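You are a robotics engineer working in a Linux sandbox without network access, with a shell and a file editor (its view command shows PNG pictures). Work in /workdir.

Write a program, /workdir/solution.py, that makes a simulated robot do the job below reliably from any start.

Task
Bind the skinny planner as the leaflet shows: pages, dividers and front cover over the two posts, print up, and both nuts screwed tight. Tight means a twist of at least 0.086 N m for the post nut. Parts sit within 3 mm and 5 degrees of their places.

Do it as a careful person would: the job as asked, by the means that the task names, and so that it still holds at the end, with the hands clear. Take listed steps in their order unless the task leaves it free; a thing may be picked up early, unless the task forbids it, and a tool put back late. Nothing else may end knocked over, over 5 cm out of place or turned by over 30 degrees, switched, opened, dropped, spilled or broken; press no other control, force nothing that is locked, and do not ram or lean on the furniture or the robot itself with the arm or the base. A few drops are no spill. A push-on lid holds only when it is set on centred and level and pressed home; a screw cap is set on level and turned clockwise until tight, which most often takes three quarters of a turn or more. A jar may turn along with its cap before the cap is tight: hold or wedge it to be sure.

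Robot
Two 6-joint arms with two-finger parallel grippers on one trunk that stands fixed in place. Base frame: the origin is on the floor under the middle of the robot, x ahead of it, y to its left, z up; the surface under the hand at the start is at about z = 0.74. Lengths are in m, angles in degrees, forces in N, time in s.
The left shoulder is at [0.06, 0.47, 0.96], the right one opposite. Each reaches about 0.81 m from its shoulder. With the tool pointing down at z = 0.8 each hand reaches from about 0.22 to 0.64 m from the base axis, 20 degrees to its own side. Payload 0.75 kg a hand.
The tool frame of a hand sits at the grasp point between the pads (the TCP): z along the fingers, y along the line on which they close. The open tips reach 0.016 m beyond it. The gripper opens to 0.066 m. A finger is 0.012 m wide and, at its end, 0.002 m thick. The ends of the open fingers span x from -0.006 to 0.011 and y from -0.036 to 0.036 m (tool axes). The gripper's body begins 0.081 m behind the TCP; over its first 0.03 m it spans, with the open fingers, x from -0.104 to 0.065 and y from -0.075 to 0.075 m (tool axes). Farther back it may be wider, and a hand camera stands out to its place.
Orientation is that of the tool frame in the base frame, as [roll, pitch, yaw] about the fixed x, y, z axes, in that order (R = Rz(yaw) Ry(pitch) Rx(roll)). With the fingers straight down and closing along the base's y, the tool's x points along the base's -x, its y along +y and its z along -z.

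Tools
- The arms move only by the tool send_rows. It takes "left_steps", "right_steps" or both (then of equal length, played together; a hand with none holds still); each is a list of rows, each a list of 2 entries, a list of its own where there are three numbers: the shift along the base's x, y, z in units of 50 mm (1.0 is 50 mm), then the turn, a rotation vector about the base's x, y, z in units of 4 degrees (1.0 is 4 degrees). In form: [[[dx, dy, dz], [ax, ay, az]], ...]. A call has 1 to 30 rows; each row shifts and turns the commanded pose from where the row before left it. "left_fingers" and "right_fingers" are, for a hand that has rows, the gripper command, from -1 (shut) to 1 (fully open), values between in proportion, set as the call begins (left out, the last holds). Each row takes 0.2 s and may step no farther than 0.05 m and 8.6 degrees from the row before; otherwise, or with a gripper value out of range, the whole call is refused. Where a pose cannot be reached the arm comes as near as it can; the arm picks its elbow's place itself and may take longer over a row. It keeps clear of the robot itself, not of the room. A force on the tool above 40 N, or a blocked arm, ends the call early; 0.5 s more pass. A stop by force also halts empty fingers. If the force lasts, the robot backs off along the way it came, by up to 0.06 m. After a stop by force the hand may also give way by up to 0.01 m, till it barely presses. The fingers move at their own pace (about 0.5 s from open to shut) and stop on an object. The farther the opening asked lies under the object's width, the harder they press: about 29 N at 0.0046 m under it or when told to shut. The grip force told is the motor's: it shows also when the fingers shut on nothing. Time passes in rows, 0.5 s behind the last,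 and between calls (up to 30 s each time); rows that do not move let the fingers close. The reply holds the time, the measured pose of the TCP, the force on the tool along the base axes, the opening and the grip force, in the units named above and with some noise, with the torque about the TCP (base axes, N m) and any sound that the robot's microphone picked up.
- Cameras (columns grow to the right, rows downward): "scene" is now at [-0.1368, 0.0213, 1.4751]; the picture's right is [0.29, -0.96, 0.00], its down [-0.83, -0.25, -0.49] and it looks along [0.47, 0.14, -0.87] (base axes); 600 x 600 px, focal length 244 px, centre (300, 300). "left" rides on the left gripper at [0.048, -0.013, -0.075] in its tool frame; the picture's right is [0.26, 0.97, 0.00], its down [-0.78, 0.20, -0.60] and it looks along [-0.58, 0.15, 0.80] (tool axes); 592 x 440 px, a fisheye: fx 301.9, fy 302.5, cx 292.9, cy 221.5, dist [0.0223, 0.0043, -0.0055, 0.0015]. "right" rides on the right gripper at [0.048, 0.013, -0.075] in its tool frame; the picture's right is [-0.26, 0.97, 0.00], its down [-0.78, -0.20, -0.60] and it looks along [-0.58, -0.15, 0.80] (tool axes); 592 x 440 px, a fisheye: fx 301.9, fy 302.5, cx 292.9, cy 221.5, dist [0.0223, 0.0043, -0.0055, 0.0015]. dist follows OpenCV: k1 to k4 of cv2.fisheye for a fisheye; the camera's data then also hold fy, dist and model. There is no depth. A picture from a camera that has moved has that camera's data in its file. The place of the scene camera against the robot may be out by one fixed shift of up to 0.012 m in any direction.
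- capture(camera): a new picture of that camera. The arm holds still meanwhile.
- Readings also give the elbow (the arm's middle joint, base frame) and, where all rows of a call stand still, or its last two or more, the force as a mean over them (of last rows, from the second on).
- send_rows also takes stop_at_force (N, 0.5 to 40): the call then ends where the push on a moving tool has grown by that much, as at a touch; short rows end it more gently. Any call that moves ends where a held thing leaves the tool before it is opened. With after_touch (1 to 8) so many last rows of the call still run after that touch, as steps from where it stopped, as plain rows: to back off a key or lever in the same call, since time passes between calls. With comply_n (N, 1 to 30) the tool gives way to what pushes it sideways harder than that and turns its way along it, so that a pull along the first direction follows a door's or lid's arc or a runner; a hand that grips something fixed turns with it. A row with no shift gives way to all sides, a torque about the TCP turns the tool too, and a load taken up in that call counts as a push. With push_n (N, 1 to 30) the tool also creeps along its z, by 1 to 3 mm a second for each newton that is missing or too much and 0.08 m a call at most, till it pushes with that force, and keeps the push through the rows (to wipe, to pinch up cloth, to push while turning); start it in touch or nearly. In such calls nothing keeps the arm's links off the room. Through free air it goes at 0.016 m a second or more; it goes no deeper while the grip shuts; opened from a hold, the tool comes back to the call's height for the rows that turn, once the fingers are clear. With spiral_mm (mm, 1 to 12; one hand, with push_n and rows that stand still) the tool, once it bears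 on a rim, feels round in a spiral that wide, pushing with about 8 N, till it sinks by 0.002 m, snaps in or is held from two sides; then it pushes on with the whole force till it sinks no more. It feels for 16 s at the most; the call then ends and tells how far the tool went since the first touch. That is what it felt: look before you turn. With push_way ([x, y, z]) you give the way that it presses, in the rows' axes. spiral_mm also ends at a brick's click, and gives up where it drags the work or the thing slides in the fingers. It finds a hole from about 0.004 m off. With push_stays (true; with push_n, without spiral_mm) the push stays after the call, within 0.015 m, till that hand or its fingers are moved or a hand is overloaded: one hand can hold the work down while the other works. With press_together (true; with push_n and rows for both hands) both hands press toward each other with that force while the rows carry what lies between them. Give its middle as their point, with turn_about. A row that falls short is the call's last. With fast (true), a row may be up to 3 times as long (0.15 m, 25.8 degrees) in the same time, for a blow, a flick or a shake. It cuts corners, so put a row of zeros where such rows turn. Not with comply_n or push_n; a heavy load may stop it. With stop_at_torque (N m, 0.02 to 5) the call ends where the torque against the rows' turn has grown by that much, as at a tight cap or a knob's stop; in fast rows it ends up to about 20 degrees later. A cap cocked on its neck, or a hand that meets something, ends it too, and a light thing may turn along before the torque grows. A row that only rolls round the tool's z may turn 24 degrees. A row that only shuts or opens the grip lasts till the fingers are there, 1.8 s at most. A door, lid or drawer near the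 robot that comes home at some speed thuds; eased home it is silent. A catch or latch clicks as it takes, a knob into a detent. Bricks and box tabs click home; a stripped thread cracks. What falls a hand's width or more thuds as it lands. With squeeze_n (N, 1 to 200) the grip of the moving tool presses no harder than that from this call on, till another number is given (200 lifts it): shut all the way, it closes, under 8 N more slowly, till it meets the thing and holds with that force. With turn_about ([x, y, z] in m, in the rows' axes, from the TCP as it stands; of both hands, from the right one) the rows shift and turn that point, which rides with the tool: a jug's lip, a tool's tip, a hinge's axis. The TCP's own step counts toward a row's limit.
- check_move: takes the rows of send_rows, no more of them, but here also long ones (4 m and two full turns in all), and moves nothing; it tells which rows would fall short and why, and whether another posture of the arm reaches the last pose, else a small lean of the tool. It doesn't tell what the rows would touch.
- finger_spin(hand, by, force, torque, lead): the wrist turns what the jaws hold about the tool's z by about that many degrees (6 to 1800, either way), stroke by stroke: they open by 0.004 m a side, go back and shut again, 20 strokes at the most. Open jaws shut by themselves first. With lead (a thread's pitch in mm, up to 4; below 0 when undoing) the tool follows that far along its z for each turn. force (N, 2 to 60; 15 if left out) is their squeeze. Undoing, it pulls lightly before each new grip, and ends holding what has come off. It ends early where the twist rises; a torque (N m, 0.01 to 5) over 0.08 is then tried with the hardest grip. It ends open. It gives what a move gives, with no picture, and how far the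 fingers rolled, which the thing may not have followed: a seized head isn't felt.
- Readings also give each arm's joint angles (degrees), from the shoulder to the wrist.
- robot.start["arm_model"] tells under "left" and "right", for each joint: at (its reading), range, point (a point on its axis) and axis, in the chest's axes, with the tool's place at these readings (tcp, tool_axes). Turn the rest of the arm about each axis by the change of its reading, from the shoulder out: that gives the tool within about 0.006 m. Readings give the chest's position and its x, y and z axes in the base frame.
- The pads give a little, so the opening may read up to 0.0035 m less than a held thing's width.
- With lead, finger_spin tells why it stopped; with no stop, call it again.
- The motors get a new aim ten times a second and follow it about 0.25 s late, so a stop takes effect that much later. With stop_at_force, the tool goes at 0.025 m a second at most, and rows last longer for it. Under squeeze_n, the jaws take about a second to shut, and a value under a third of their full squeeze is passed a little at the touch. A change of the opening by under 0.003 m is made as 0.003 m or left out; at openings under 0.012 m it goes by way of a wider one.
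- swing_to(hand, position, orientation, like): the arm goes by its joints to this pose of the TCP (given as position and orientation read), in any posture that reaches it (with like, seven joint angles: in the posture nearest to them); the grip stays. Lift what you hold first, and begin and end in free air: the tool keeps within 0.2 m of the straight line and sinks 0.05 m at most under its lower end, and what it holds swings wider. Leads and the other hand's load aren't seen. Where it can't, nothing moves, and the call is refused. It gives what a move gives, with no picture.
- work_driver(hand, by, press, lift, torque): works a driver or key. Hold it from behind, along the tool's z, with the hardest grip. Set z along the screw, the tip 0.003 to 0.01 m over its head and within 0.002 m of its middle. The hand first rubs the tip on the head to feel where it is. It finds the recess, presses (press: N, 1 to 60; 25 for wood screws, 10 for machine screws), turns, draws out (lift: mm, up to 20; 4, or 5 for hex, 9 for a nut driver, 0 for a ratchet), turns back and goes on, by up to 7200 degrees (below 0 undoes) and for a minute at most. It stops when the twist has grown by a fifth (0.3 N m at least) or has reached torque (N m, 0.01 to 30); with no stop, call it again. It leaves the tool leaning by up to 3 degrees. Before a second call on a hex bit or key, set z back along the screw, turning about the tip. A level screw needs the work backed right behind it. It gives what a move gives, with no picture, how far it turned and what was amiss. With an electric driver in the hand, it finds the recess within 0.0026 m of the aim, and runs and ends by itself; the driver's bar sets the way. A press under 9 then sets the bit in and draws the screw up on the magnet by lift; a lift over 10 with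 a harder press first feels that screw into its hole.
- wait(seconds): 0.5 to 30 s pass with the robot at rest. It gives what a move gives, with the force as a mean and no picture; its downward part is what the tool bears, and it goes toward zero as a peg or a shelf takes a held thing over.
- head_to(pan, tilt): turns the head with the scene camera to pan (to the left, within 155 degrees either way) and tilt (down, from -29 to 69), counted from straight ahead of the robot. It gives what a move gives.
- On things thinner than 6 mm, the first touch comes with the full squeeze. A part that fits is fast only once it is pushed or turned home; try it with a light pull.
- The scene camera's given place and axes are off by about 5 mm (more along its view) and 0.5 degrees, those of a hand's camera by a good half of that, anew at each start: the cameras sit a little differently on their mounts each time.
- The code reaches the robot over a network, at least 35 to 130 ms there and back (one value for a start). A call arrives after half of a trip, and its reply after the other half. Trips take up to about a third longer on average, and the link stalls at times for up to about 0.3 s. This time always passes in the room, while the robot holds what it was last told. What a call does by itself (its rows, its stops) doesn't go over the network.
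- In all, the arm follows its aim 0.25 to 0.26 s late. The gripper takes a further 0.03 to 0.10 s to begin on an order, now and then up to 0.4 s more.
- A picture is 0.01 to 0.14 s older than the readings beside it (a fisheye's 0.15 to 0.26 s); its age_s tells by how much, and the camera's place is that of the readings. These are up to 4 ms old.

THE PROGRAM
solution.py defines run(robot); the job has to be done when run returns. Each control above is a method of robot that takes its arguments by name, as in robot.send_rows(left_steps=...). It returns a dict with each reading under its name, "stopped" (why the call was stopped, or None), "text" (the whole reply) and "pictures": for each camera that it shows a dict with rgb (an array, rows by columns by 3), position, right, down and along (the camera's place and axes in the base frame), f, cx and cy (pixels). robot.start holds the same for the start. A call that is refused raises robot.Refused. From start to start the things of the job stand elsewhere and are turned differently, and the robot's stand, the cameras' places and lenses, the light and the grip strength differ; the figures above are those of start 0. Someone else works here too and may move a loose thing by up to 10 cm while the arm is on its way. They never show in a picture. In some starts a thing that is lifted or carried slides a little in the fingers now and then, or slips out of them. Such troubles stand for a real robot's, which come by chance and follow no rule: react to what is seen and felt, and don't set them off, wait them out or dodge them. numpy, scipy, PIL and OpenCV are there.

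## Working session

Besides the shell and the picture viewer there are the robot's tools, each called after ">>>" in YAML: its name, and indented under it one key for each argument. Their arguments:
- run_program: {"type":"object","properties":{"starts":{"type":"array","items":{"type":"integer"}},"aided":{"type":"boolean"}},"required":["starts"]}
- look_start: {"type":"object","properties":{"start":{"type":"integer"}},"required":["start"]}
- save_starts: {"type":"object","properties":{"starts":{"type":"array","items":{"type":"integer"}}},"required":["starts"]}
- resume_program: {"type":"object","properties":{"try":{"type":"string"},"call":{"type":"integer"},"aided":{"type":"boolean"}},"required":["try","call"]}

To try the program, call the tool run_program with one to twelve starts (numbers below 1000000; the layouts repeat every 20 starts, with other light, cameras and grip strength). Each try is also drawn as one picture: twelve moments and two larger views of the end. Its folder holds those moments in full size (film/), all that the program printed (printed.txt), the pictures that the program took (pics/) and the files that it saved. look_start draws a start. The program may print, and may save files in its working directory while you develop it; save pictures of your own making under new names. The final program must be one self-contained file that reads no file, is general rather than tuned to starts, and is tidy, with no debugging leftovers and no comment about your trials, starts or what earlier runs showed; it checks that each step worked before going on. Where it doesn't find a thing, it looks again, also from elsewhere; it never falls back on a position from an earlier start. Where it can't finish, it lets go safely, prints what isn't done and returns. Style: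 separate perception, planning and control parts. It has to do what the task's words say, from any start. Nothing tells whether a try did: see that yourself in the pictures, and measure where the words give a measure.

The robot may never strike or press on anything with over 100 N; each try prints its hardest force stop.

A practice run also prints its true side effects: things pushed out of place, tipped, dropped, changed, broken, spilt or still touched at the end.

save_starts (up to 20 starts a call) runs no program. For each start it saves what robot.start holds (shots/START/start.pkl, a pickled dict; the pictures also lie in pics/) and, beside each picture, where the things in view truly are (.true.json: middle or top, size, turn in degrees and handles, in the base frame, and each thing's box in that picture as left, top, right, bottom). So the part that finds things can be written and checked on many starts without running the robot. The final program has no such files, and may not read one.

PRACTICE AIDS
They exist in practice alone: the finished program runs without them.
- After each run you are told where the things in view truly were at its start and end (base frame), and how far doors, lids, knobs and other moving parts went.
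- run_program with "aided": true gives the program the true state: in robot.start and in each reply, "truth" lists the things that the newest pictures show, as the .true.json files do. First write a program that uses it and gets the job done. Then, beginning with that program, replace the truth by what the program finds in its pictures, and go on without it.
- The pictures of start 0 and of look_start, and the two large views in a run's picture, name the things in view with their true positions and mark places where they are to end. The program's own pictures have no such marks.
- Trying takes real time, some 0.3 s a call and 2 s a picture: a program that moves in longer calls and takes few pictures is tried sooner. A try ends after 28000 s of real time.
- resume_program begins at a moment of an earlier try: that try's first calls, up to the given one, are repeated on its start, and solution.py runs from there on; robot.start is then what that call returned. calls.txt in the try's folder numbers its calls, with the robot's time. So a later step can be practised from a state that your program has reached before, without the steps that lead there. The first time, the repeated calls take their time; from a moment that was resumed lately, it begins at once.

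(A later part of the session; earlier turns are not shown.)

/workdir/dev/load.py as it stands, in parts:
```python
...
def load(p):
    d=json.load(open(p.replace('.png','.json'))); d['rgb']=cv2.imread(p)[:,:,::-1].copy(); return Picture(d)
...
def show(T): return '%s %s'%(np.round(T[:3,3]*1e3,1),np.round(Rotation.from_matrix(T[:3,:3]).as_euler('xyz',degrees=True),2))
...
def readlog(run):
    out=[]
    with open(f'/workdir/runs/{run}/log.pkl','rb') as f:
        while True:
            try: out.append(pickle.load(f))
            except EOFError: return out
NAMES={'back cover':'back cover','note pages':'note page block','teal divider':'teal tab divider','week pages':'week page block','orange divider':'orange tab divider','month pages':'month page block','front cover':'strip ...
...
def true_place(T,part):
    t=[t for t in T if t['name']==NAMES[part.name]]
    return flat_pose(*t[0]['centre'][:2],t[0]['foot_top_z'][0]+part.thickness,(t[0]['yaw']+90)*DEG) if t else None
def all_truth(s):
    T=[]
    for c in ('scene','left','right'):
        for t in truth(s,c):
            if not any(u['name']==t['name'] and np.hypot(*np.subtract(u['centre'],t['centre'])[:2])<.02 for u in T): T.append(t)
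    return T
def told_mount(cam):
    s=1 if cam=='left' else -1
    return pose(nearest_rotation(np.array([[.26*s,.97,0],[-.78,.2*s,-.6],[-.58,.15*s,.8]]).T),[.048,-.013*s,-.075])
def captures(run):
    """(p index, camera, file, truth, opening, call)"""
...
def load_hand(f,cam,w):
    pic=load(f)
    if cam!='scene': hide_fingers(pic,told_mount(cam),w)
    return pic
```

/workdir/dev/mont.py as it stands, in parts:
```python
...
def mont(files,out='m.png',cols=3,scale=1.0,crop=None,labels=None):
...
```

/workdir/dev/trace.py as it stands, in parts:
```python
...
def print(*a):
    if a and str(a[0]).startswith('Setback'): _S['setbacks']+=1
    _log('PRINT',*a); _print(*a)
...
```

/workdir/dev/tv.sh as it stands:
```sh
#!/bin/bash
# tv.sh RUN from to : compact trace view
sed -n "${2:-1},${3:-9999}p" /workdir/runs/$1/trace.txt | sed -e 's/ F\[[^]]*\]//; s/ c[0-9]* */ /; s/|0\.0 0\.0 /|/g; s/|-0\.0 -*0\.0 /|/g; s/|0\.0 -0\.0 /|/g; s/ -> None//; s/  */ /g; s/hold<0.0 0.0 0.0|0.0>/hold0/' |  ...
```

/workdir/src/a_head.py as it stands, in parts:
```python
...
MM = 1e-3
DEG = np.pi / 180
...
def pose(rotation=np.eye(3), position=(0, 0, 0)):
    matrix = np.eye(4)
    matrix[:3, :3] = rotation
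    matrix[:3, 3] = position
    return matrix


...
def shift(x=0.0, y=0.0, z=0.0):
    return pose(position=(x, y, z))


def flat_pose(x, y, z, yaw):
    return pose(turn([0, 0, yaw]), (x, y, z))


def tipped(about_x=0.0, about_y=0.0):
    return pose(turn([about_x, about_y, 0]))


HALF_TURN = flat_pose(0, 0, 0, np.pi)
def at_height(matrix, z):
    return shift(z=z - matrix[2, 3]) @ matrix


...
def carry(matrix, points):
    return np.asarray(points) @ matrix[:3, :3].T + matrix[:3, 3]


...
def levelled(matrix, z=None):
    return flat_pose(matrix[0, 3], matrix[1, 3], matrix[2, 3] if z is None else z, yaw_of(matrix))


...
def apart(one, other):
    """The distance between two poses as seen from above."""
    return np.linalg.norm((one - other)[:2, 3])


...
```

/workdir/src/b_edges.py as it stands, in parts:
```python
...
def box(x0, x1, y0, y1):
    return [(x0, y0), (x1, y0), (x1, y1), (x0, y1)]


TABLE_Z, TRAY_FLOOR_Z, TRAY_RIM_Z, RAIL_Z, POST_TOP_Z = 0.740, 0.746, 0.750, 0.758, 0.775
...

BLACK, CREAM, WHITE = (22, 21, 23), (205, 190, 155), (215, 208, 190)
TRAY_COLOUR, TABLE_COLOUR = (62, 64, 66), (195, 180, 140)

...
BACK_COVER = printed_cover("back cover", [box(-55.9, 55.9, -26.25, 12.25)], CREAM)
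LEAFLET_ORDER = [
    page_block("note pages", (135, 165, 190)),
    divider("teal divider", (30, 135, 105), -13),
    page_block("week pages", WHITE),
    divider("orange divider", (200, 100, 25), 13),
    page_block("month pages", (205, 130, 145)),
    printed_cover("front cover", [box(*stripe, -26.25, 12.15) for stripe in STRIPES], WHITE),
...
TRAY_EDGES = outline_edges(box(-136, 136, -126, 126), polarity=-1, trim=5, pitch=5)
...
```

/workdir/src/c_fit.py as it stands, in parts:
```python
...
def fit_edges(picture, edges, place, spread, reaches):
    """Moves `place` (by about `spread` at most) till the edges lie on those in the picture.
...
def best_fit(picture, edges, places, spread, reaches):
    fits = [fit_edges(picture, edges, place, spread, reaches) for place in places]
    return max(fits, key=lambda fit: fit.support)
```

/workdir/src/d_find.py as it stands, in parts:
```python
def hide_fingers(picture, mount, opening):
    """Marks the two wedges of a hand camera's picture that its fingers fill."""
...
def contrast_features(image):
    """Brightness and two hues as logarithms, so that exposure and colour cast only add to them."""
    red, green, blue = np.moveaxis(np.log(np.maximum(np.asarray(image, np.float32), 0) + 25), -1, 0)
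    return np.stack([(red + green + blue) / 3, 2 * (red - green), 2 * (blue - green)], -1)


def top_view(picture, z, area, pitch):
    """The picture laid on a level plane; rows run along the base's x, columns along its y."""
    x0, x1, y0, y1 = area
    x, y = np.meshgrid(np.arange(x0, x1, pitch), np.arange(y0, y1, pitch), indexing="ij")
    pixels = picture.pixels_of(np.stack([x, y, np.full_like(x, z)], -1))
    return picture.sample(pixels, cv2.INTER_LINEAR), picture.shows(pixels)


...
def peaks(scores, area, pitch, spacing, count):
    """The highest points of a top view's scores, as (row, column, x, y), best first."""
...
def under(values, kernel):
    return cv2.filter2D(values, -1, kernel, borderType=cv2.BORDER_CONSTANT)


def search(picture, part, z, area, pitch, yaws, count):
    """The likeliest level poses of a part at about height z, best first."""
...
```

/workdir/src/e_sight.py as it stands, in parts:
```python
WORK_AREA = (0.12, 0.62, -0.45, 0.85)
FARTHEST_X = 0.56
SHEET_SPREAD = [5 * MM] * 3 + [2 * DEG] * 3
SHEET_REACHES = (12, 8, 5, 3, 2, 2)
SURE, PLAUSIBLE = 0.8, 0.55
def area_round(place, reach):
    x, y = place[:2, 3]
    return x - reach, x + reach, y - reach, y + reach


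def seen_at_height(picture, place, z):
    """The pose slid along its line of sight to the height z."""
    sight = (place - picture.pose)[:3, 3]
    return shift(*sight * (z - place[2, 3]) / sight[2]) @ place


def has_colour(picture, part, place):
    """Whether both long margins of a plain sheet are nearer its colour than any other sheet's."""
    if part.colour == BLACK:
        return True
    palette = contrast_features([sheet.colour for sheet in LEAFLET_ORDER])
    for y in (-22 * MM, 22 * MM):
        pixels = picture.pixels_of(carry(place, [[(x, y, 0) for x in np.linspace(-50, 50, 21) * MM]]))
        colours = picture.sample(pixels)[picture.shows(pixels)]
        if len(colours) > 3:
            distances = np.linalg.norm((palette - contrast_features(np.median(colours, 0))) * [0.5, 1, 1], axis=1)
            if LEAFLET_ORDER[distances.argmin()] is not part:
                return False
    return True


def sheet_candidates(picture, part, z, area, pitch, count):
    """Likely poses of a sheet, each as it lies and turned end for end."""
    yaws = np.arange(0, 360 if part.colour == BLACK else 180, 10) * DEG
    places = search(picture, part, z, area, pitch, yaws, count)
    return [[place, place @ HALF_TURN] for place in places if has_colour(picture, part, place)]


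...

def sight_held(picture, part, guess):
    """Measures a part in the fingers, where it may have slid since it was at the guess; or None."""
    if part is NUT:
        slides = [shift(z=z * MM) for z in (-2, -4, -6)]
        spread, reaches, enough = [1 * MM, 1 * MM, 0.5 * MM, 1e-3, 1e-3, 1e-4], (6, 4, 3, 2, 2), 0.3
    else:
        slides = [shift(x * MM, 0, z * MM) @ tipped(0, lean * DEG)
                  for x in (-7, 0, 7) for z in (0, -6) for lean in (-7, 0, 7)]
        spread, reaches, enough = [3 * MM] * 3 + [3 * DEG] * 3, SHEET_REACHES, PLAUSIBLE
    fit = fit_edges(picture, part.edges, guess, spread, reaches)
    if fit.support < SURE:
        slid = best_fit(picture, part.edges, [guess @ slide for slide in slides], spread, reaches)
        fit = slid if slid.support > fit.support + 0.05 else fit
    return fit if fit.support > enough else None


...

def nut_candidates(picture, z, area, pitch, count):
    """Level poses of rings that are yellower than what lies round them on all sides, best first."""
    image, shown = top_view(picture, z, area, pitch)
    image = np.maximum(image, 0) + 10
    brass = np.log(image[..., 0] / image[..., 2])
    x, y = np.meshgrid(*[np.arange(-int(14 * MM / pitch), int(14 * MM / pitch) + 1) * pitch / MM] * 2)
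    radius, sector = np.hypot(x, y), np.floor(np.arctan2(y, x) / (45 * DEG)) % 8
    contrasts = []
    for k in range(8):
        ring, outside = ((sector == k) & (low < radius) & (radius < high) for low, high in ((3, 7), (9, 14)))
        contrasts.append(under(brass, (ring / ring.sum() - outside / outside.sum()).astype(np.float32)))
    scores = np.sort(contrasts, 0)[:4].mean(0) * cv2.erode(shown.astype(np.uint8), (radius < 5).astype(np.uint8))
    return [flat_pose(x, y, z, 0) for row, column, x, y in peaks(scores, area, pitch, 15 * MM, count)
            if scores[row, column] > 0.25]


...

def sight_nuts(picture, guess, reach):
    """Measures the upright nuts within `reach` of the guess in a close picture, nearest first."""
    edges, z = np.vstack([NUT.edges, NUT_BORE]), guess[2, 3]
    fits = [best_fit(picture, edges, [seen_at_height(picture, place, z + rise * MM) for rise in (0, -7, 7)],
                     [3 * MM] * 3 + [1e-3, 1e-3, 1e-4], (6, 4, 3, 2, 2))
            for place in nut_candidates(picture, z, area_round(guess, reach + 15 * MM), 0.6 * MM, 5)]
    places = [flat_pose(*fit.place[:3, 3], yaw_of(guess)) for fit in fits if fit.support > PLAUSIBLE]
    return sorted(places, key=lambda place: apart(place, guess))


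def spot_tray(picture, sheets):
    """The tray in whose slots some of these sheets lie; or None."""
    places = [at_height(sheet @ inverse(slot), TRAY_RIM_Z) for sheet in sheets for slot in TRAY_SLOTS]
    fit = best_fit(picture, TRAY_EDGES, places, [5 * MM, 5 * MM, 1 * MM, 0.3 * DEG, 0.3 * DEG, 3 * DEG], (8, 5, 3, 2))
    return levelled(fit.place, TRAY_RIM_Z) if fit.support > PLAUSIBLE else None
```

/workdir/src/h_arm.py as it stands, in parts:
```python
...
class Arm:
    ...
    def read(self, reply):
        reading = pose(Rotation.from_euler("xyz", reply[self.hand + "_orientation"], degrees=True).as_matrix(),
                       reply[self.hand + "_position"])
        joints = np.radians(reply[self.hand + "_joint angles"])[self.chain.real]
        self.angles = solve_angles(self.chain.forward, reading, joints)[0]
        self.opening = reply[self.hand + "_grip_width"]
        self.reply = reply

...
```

```bash
cd /workdir && grep -n -B1 finger_spin runs/009_start8/calls.txt | head; grep -n "finger_spin" -A3 dev/x*.py | cut -c1-220 | head -20; grep -i -n "spin\|roll\|twist" runs/009_start8/printed.txt | cut -c1-400 | head
```

```text
174-174 256.8 s capture
175:175 288.3 s finger_spin
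176-176 288.4 s capture
177:177 334.5 s finger_spin
178-178 334.6 s capture
179:179 350.2 s finger_spin
180-180 350.3 s capture
181:181 399.6 s finger_spin
dev/x2.py:27:        r=robot.finger_spin(hand='left',by=360,force=15,torque=.1,lead=1.0); L.read(r); L.aim=L.angles.copy(); print(r['text']); report(L,at@grip,'spun'); L.look()
dev/x2.py-28-        print([t for t in r.get('truth',[]) if 'nut' in t['name'] or 'back' in t['name']])
dev/x2.py-29-    L.grip(.04); L.move(at_z(L.tool,.81),pace=.008,rest=3); L.look()
--
dev/x3.py:28:        r=robot.finger_spin(hand='left',by=360,force=15,torque=.1,lead=1.0); L.read(r); L.aim=L.angles.copy(); print(r['text']); report(L,at@grip,'spun'); r=robot.capture(camera='left')
dev/x3.py-29-        print([t for t in r.get('truth',[]) if 'nut' in t['name'] or 'back' in t['name']])
dev/x3.py-30-    L.grip(.04); L.move(at_z(L.tool,.81),pace=.008,rest=3); L.look()
dev/x3.py-31-import json
93:fingers rolled: 16.0
96:spun       t=288.3 err [ -2.43   1.49  -4.02   0.19   1.65 -55.  ] F [-0.5, 0.8, 2.2] w 0.0097 19.8 the grip shut on nothing ['fingers rolled: 16.0', 'strokes: 1', 'stopped: the grip shut on nothing']
120:fingers rolled: 13.0
122:stopped: the twist at the wrist rose to the torque asked for
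123:spun       t=334.5 err [  -1.56   -2.24   -9.87   -1.72    2.52 -136.78] F [-0.5, 0.5, 2.5] w 0.066 0.1 the twist at the wrist rose to the torque asked for ['fingers rolled: 13.0', 'strokes: 2', 'stopped: the twist at the wrist rose to the torque asked for']
147:fingers rolled: 24.0
149:stopped: the twist at the wrist rose to the torque asked for
150:spun       t=350.2 err [ -1.3   -2.7  -10.06   2.71  -2.23 174.67] F [2.2, -1.4, 1.6] w 0.0233 0.0 the twist at the wrist rose to the torque asked for ['fingers rolled: 24.0', 'strokes: 2', 'stopped: the twist at the wrist rose to the torque asked for']
174:fingers rolled: 0.0
177:spun       t=399.6 err [ -3.66  -5.88 -23.52   3.24  -2.12 129.75] F [-1.9, 0.9, 1.8] w 0.0 23.6 the grip shut on nothing ['fingers rolled: 0.0', 'strokes: 0', 'stopped: the grip shut on nothing']
```

```bash
cd /workdir && python - <<'E'
exec(open('dev/load.py').read())
C=captures('017_start110')
for p,name in ((38,'note'),(45,'teal tab'),(47,'teal tab'),(49,'teal tab'),(50,'teal tab'),(40,'back'),(56,'teal tab')):
    print(p,C[p-1][1],[(t['centre'],t['yaw'],t['tilt'],t['foot_top_z']) for t in C[p-1][3] if t['name'].startswith(name)])
E
grep "= calibrate\|spot_tray\|spot_nuts" runs/017_start110/trace.txt | head -8 | cut -c1-330
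```

```text
38 left [([0.391, 0.451, 0.76], -82.0, 0, [0.758, 0.763])]
45 right [([0.422, -0.257, 0.759], -83.0, 0, [0.758, 0.761])]
47 right [([0.288, -0.066, 0.803], 7.0, 3, [0.798, 0.807])]
49 left [([0.284, -0.061, 0.752], 7.0, 4, [0.746, 0.759])]
50 left [([0.284, -0.061, 0.752], 7.0, 4, [0.746, 0.759])]
40 left [([0.379, 0.146, 0.757], 172.0, 0, [0.74, 0.775])]
56 left [([0.373, 0.143, 0.749], 172.0, 0, [0.748, 0.751])]
  35.4 c29   p13  = calibrate  -> left err [-0.   0.   0.2  0.8 -0.9  1.8  0.   0.4 -0.2  0.1 -0.   0. ] mount [-0.1 -0.3  0. ] miss 0.29 
  62.5 c51   p22  = calibrate  -> left err [-0.   0.4 -0.3  0.8 -0.8  1.9  0.   0.7 -0.1  0.1 -0.   0. ] mount [-0.1 -0.4  0.3] miss 0.35 
  66.0 c55   p24    = spot_tray [<394.9 449.0 763.1|0.0 0.0 8.1>, <407.1 363.0 763.0|0.0 0.0 7.7>, <382.5 533.8 763.0|0.0 0.0 8.1>] -> <380.0 446.2 750.0|0.0 0.0 8.0>  
  66.0 c55   p24    = spot_nuts 0.756 [0.1549, 0.6349, 0.209, 0.689] -> [<313.3 416.6 756.0|0.0 0.0 0.0>, <349.3 477.8 756.0|0.0 0.0 0.0>, <358.9 408.2 756.0|0.0 0.0 0.0>, <362.5 392.6 756.0|0.0 0.0 0.0>, <436.9 417.8 756.0|0.0 0.0 0.0>, <428.5 488.6 756.0|0.0 0.0 0.0>]  
  95.9 c79   p35  = calibrate  -> right err [-0.   0.3 -0.2 -0.5 -3.3 -0.6  0.   0.6  0.4  0.   0.5 -0. ] mount [ 0.3 -0.6  0. ] miss 0.39 
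  99.1 c82   p36    = spot_tray [<429.2 -257.6 761.0|0.0 0.0 6.5>, <408.5 -83.8 761.0|0.0 0.0 6.8>, <418.3 -170.1 761.0|0.0 0.0 6.7>] -> <403.6 -171.6 750.0|0.0 0.0 6.8>  
  99.1 c82   p36    = spot_nuts 0.756 [0.1892, 0.6692, -0.4976, -0.01759] -> [<314.0 -183.2 756.0|0.0 0.0 0.0>, <465.2 -101.6 756.0|0.0 0.0 0.0>, <362.0 -114.8 756.0|0.0 0.0 0.0>, <424.4 -107.6 756.0|0.0 0.0 0.0>, <383.6 -112.4 756.0|0.0 0.0 0.0>, <404.0 -110.0 756.0|0.0 0.0 0.0>]  
1208.4 c655  p145   = spot_nuts 0.756 [0.12, 0.62, -0.45, 0.85] -> [<458.4 150.0 756.0|0.0 0.0 0.0>, <279.6 3.6 756.0|0.0 0.0 0.0>]  
```

```bash
cd /workdir && python - <<'E'
exec(open('dev/load.py').read())
for run in ('012_start8','014_start8','014_start28','015_start28','015_start48'):
    try: L=readlog(run)
    except Exception as e: print(run,e); continue
    last=None
    for i,(n,k,r) in enumerate(L):
        if n=='capture':
            s=[([round(c*1e3) for c in t['centre'][:2]],t['yaw']) for t in r.get('truth',[]) if 'page tray' in t['name']]
            b=[([round(c*1e3) for c in t['centre'][:2]],t['yaw']) for t in r.get('truth',[]) if 'back' in t['name']]
            if s and s!=last: print(run,i,s,b); last=s
    print(run,'end',b)
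for s in range(20):
    T=all_truth(s); t=[t for t in T if 'leaflet' in t['name']][0]
    c=carry(flat_pose(*t['centre'][:2],0,t['yaw']*DEG),np.c_[box(-.5,.5,-.5,.5),[0]*4]*[t['size'][0],t['size'][1],0])
    b=true_place(T,BACK_COVER)
    others=[(u['name'][:14],[round(v*1e3) for v in u['centre'][:2]]) for u in T if u['centre'][0]<.62 and -.1<u['centre'][1]<.5 and not any(w in u['name'] for w in('tray','page','divider','cover','nut','leaflet'))]
    print(s,'leaflet near x %.0f..%.0f'%tuple(np.sort(c[:,0])[:2]*1e3),'y %.0f..%.0f'%(c[:,1].min()*1e3,c[:,1].max()*1e3),'back %.0f %.0f'%tuple(b[:2,3]*1e3),others)
E
```

```text
012_start8 2 [([338, 491], -89.0)] [([350, 260], -73.0)]
012_start8 80 [([338, 492], -90.0)] [([277, 302], 62.0)]
012_start8 end [([286, 304], 52.0)]
014_start8 2 [([338, 491], -89.0)] [([350, 260], -73.0)]
014_start8 end [([328, 236], -74.0)]
014_start28 2 [([338, 491], -89.0)] [([349, 260], -73.0)]
014_start28 end [([304, 265], -87.0)]
015_start28 2 [([338, 491], -89.0)] [([349, 260], -73.0)]
015_start28 95 [([340, 501], -91.0)] [([300, 309], 40.0)]
015_start28 end [([300, 310], 40.0)]
015_start48 2 [([338, 491], -89.0)] [([350, 260], -73.0)]
015_start48 end [([288, 305], 56.0)]
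0 leaflet near x 513..586 y 12..460 back 342 254 []
1 leaflet near x 561..620 y 53..495 back 439 240 []
2 leaflet near x 520..556 y 8..444 back 419 195 []
3 leaflet near x 553..582 y -51..381 back 391 192 []
4 leaflet near x 577..584 y -31..393 back 448 162 []
5 leaflet near x 627..649 y 15..445 back 461 265 []
6 leaflet near x 522..573 y 43..483 back 334 305 []
7 leaflet near x 557..564 y 71..495 back 446 244 []
8 leaflet near x 518..525 y 26..450 back 350 260 []
9 leaflet near x 546..582 y 4..440 back 380 185 []
10 leaflet near x 586..622 y -82..354 back 379 146 []Traceback (most recent call last):
  File "<stdin>", line 13, in <module>
IndexError: list index out of range
```

View /workdir/runs/017_start110/film.png

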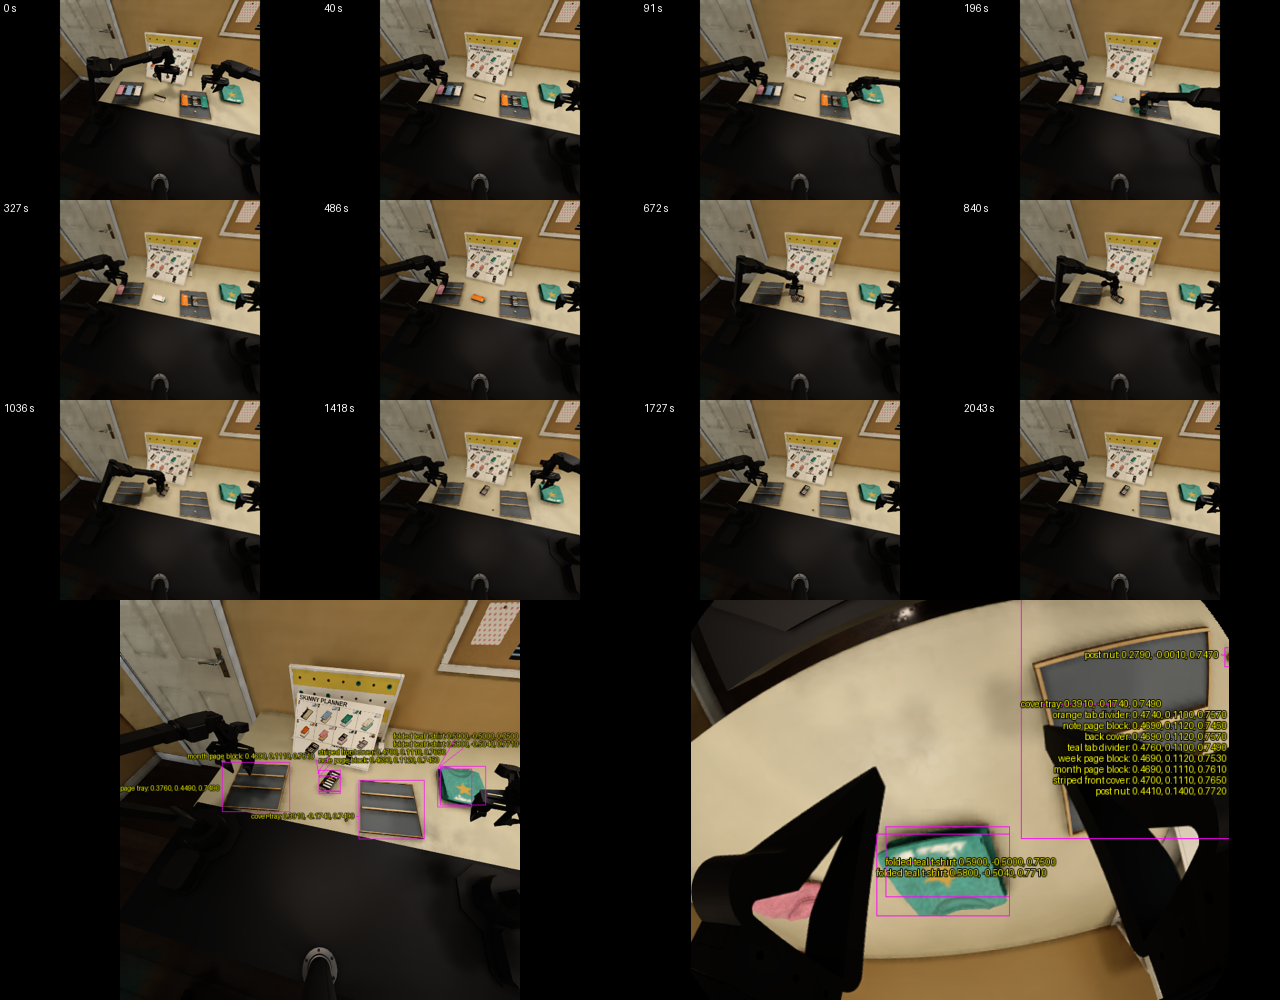

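```bash
cd /workdir && ls runs/017_start110/film; python -c "
import json;d=json.load(open('shots/10/pics/000_scene.true.json'));print([k for k in d]);print({k:v for k,v in d.items() if k!='things'});print(d['things'][0])"
```

```text
00_0s.png
01_40s.png
02_91s.png
03_196s.png
04_327s.png
05_486s.png
06_672s.png
07_840s.png
08_1036s.png
09_1418s.png
10_1727s.png
11_2043s.png
['time_s', 'things']
{'time_s': 0.0}
{'name': 'back cover', 'centre': [0.379, 0.146, 0.757], 'size': [0.056, 0.117, 0.035], 'yaw': 172.0, 'tilt': 0, 'foot_top_z': [0.74, 0.775], 'box': [269, 324, 310, 352]}
```

```bash
cd /workdir
python - <<'E'
import re
def sub(f,a,b,c=1):
    s=open(f).read(); assert s.count(a)>=1,(f,a); open(f,'w').write(s.replace(a,b) if c==0 else s.replace(a,b,c))
sub('src/b_edges.py','''BLACK, CREAM, WHITE = (22, 21, 23), (205, 190, 155), (215, 208, 190)
TRAY_COLOUR, TABLE_COLOUR = (62, 64, 66), (195, 180, 140)''','''BLACK, CREAM, WHITE = (22, 21, 23), (205, 188, 152), (215, 200, 178)
TRAY_COLOUR, TABLE_COLOUR = (64, 64, 63), (184, 164, 126)''')
sub('src/b_edges.py','(135, 165, 190)','(145, 168, 186)')
sub('src/b_edges.py','(30, 135, 105)','(40, 140, 112)')
sub('src/b_edges.py','(200, 100, 25)','(215, 112, 34)')
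sub('src/b_edges.py','(205, 130, 145)','(212, 140, 146)')
sub('src/e_sight.py','''def has_colour(''','''def white_balance(picture):
    """The gains for red, green and blue that give the table its own hue in a view from afar."""
    image, shown = top_view(picture, TABLE_Z, WORK_AREA, 5 * MM)
    colours, table = image[shown], np.array(TABLE_COLOUR, float)
    for width in (0.5, 0.3, 0.15, 0.1, 0.1):
        distances = np.linalg.norm((contrast_features(colours) - contrast_features(table)) * [0.4, 1, 1], axis=1)
        table = np.average(colours, 0, np.exp(-0.5 * (distances / width) ** 2) + 1e-9)
    gains = TABLE_COLOUR / table
    return np.clip(gains / gains.mean(), 0.75, 1.3)


def has_colour(''')
sub('src/e_sight.py','* [0.5, 1, 1], axis=1)\n            if LEAFLET','* [0.3, 1, 1], axis=1)\n            if LEAFLET')
s=open('src/e_sight.py').read()
a=s.index('def sheet_candidates'); b=s.index('def sight_held')
s=s[:a]+'''def both_ends(*places):
    return [place @ end for place in places for end in (np.eye(4), HALF_TURN)]


def sheet_candidates(picture, part, z, area, pitch, count):
    """Likely level poses of a sheet, best first; each may be turned end for end."""
    yaws = np.arange(0, 360 if part.colour == BLACK else 180, 10) * DEG
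    places = search(picture, part, z, area, pitch, yaws, count)
    return [place for place in places if has_colour(picture, part, place)]


def fit_leaning(picture, part, place, reaches):
    """Fits a sheet that looks as if it lay about there, but may lean and lie higher or lower."""
    leans = [tipped(x * DEG, y * DEG) for x, y in product((-24, 0, 24), (-12, 0, 12))]
    starts = [seen_at_height(picture, end, z) @ lean
              for end, lean, z in product(both_ends(place), leans, (0.746, 0.758, 0.770, 0.782))]
    for survivors in (8, 1):
        fits = [fit_edges(picture, part.edges, start, [6 * MM] * 3 + [8 * DEG] * 3, reaches) for start in starts]
        fits = sorted(fits, key=lambda fit: -fit.support)[:survivors]
        starts = [fit.place @ shift(x * MM) for fit in fits for x in (-8, 0, 8)]
    return fits[0]


def spot_sheets(picture, part, z, area, enough, may_lean=False):
    """Where a picture taken from afar shows the sheet, likeliest first."""
    spread, reaches = [8 * MM, 8 * MM, 5 * MM, 1 * DEG, 1 * DEG, 5 * DEG], (5, 3, 2, 2)
    candidates = sheet_candidates(picture, part, z, area, 3 * MM, 4)
    fits = [best_fit(picture, part.edges, both_ends(place), spread, reaches) for place in candidates]
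    if may_lean and all(fit.support < SURE for fit in fits):
        fits += [fit_leaning(picture, part, place, reaches) for place in candidates[:2]]
    places = []
    for fit in sorted(fits, key=lambda fit: -fit.support):
        place = levelled(seen_at_height(picture, fit.place, z))
        if fit.support > enough and place[0, 3] < FARTHEST_X and all(apart(place, p) > 20 * MM for p in places):
            places.append(place)
    return places


def sight_sheet(picture, part, guess):
    """Measures a sheet that lies near the guess in a close picture, level or leaning; or None."""
    def measured(place):
        return best_fit(picture, part.edges, both_ends(place), SHEET_SPREAD, SHEET_REACHES)

    def attempts():
        yield measured(guess)
        candidates = sheet_candidates(picture, part, guess[2, 3], area_round(guess, 0.17), 2.5 * MM, 3)
        yield from map(measured, candidates)
        yield from (fit_leaning(picture, part, place, SHEET_REACHES) for place in candidates[:2])

    fits = []
    for fit in attempts():
        if fit.support > PLAUSIBLE and has_colour(picture, part, fit.place):
            fits.append(fit)
            if fit.support > SURE:
                break
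    return measured(max(fits, key=lambda fit: fit.support).place) if fits else None


def sight_level_sheet(picture, part, guess):
    """Measures a sheet that is known to lie level and at the height of the guess; or None."""
    spread = [5 * MM, 5 * MM, 0.7 * MM, 0.4 * DEG, 0.4 * DEG, 3 * DEG]
    fit = fit_edges(picture, part.edges, guess, spread, SHEET_REACHES)
    return fit if fit.support > PLAUSIBLE else None


'''+s[b:]
a=s.index('def nut_candidates'); b=s.index('def sight_nuts')
s=s[:a]+'''def nut_candidates(picture, z, area, pitch, count, sides):
    """Level poses of spots that are yellower than what lies round them, best first.

    Of twelve sides, the given number with the least contrast count.
    """
    image, shown = top_view(picture, z, area, pitch)
    image = np.maximum(image, 0) + 10
    brass = np.log(image[..., 0] / image[..., 2])
    x, y = np.meshgrid(*[np.arange(-int(15 * MM / pitch), int(15 * MM / pitch) + 1) * pitch / MM] * 2)
    radius, sector = np.hypot(x, y), np.floor(np.arctan2(y, x) / (30 * DEG)) % 12
    contrasts = []
    for k in range(12):
        ring, outside = ((sector == k) & (low < radius) & (radius < high) for low, high in ((2.5, 6.5), (10, 15)))
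        contrasts.append(under(brass, (ring / ring.sum() - outside / outside.sum()).astype(np.float32)))
    scores = np.sort(contrasts, 0)[:sides].mean(0) * cv2.erode(shown.astype(np.uint8), (radius < 5).astype(np.uint8))
    return [flat_pose(x, y, z, 0) for row, column, x, y in peaks(scores, area, pitch, 15 * MM, count)
            if scores[row, column] > 0.25]


def spot_nuts(picture, z, area):
    """Where a picture taken from afar shows nuts, likeliest first."""
    return [place for place in nut_candidates(picture, z, area, 1.2 * MM, 6, 2) if place[0, 3] < FARTHEST_X]


'''+s[b:]
s=s.replace("0.6 * MM, 5)]","0.6 * MM, 5, 6)]")
a=s.index('def spot_tray')
s=s[:a]+'''def spot_tray(picture, guesses):
    """The pose of a tray that lies near one of the guesses; or None."""
    spread = [5 * MM, 5 * MM, 1 * MM, 0.3 * DEG, 0.3 * DEG, 3 * DEG]
    fit = best_fit(picture, TRAY_EDGES, [at_height(guess, TRAY_RIM_Z) for guess in guesses], spread, (8, 5, 3, 2))
    return levelled(fit.place, TRAY_RIM_Z) if fit.support > PLAUSIBLE else None
'''
open('src/e_sight.py','w').write(s)
sub('dev/load.py',"    if cam!='scene': hide_fingers(pic,told_mount(cam),w)\n","    if cam!='scene': hide_fingers(pic,told_mount(cam),w)\n    g=load(os.path.dirname(f)+f'/000_{cam}.png'); pic.image*=white_balance(g).astype(np.float32)\n")
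E
cat > dev/t_drop.py <<'E'
exec(open('/workdir/dev/load.py').read())
import time
run,name=sys.argv[1:3]; part=[p for p in [BACK_COVER]+LEAFLET_ORDER if p.name.startswith(name)][0]
C=captures(run)
for p in map(int,sys.argv[3:]):
    _,cam,f,T,w,c=C[p-1]; pic=load_hand(f,cam,w); tt=[(t['centre'],t['yaw']+90,t['tilt']) for t in T if t['name']==NAMES[part.name]]
    t0=time.time()
    if pic.pose[2,3]>1: r=[show(q) for q in spot_sheets(pic,part,.763,area_round(pic.pose,.3) if cam!='scene' else WORK_AREA,PLAUSIBLE,True)]
    else:
        fit=sight_sheet(pic,part,flat_pose(*pic.pose[:2,3],.756,0)); r=fit and (round(fit.support,2),show(fit.place))
    print(p,cam,tt,r,'%.1fs'%(time.time()-t0))
E
python dev/t_drop.py 017_start103 week 76 77 79 80 82 86 88; python dev/t_drop.py 017_start117 note 15 17 20 25 26;  python dev/t_drop.py 017_start100 month 61 63 72
```

```text
76 left [([0.363, 0.208, 0.767], -36.0, 31)] None 2.8s
77 scene [([0.363, 0.208, 0.767], -36.0, 31)] ['[245.8 691.  763. ] [  0.     0.   165.89]'] 2.0s
79 left [([0.363, 0.208, 0.767], -36.0, 31)] [] 1.8s
80 right [([0.363, 0.208, 0.767], -36.0, 31)] [] 1.8s
82 left [([0.363, 0.208, 0.767], -36.0, 31)] [] 1.8s
86 left [([0.363, 0.208, 0.767], -36.0, 31)] [] 1.9s
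88 left [([0.363, 0.208, 0.767], -36.0, 31)] [] 1.9s
15 scene [([0.458, 0.387, 0.76], -8.0, 0)] ['[456.5 390.8 763. ] [ 0.    0.   -8.02]'] 1.0s
17 left [([0.458, 0.387, 0.76], -8.0, 0)] ['[474.6 389.8 763. ] [ 0.    0.   -9.24]', '[495.9 386.7 763. ] [  0.     0.   171.67]'] 0.6s
20 left [([0.458, 0.387, 0.76], -8.0, 0)] [] 0.6s
25 left [([0.458, 0.387, 0.76], -8.0, 0)] ['[468.5 392.9 763. ] [ 0.    0.   -8.89]'] 0.6s
26 left [([0.458, 0.387, 0.76], -8.0, 0)] ['[455.2 395.4 763. ] [ 0.    0.   -9.22]'] 0.6s
61 scene [([0.336, 0.257, 0.763], 69.0, 21)] [] 1.0s
63 left [([0.336, 0.257, 0.763], 69.0, 21)] ['[333.5 269.6 763. ] [ 0.    0.   71.26]', '[339.2 298.1 763. ] [   0.      0.   -108.48]', '[320.9 247.1 763. ] [   0.      0.   -108.73]'] 3.0s
72 left [([0.336, 0.257, 0.763], 69.0, 21)] [] 0.8s
```

```bash
cd /workdir && wc -l src/* dev/*
```

```text
   116 src/a_head.py
   171 src/b_edges.py
   127 src/c_fit.py
    96 src/d_find.py
   173 src/e_sight.py
   172 src/f_model.py
   219 src/g_plan.py
   169 src/h_arm.py
   121 src/i_find.py
   342 src/j_task.py
    15 dev/an1.py
    15 dev/an10.py
    29 dev/an11.py
    11 dev/an12.py
    12 dev/an13.py
    31 dev/an14.py
    27 dev/an2.py
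    11 dev/an3.py
    21 dev/an4.py
    11 dev/an5.py
    11 dev/an6.py
    17 dev/an7.py
    18 dev/an8.py
    19 dev/an9.py
    39 dev/base0.py
     4 dev/build.py
    46 dev/finger.py
    49 dev/geom.py
    24 dev/kin0.py
   149 dev/lab.py
    11 dev/lay.py
    56 dev/load.py
    21 dev/meas.py
    20 dev/mont.py
    13 dev/rec.py
    32 dev/t_col.py
    11 dev/t_drop.py
    14 dev/t_far.py
    20 dev/t_nut.py
    30 dev/t_nut2.py
    23 dev/t_plan.py
    14 dev/t_scene.py
    16 dev/t_tray.py
    75 dev/trace.py
     3 dev/tv.sh
    76 dev/vis0.py
    58 dev/vis1.py
    14 dev/x1.py
    29 dev/x2.py
    31 dev/x3.py
    33 dev/x4.py
    52 dev/x5.py
    42 dev/x6.py
    52 dev/x7.py
    41 dev/x8.py
    18 dev/x9.py
  3070 total
```

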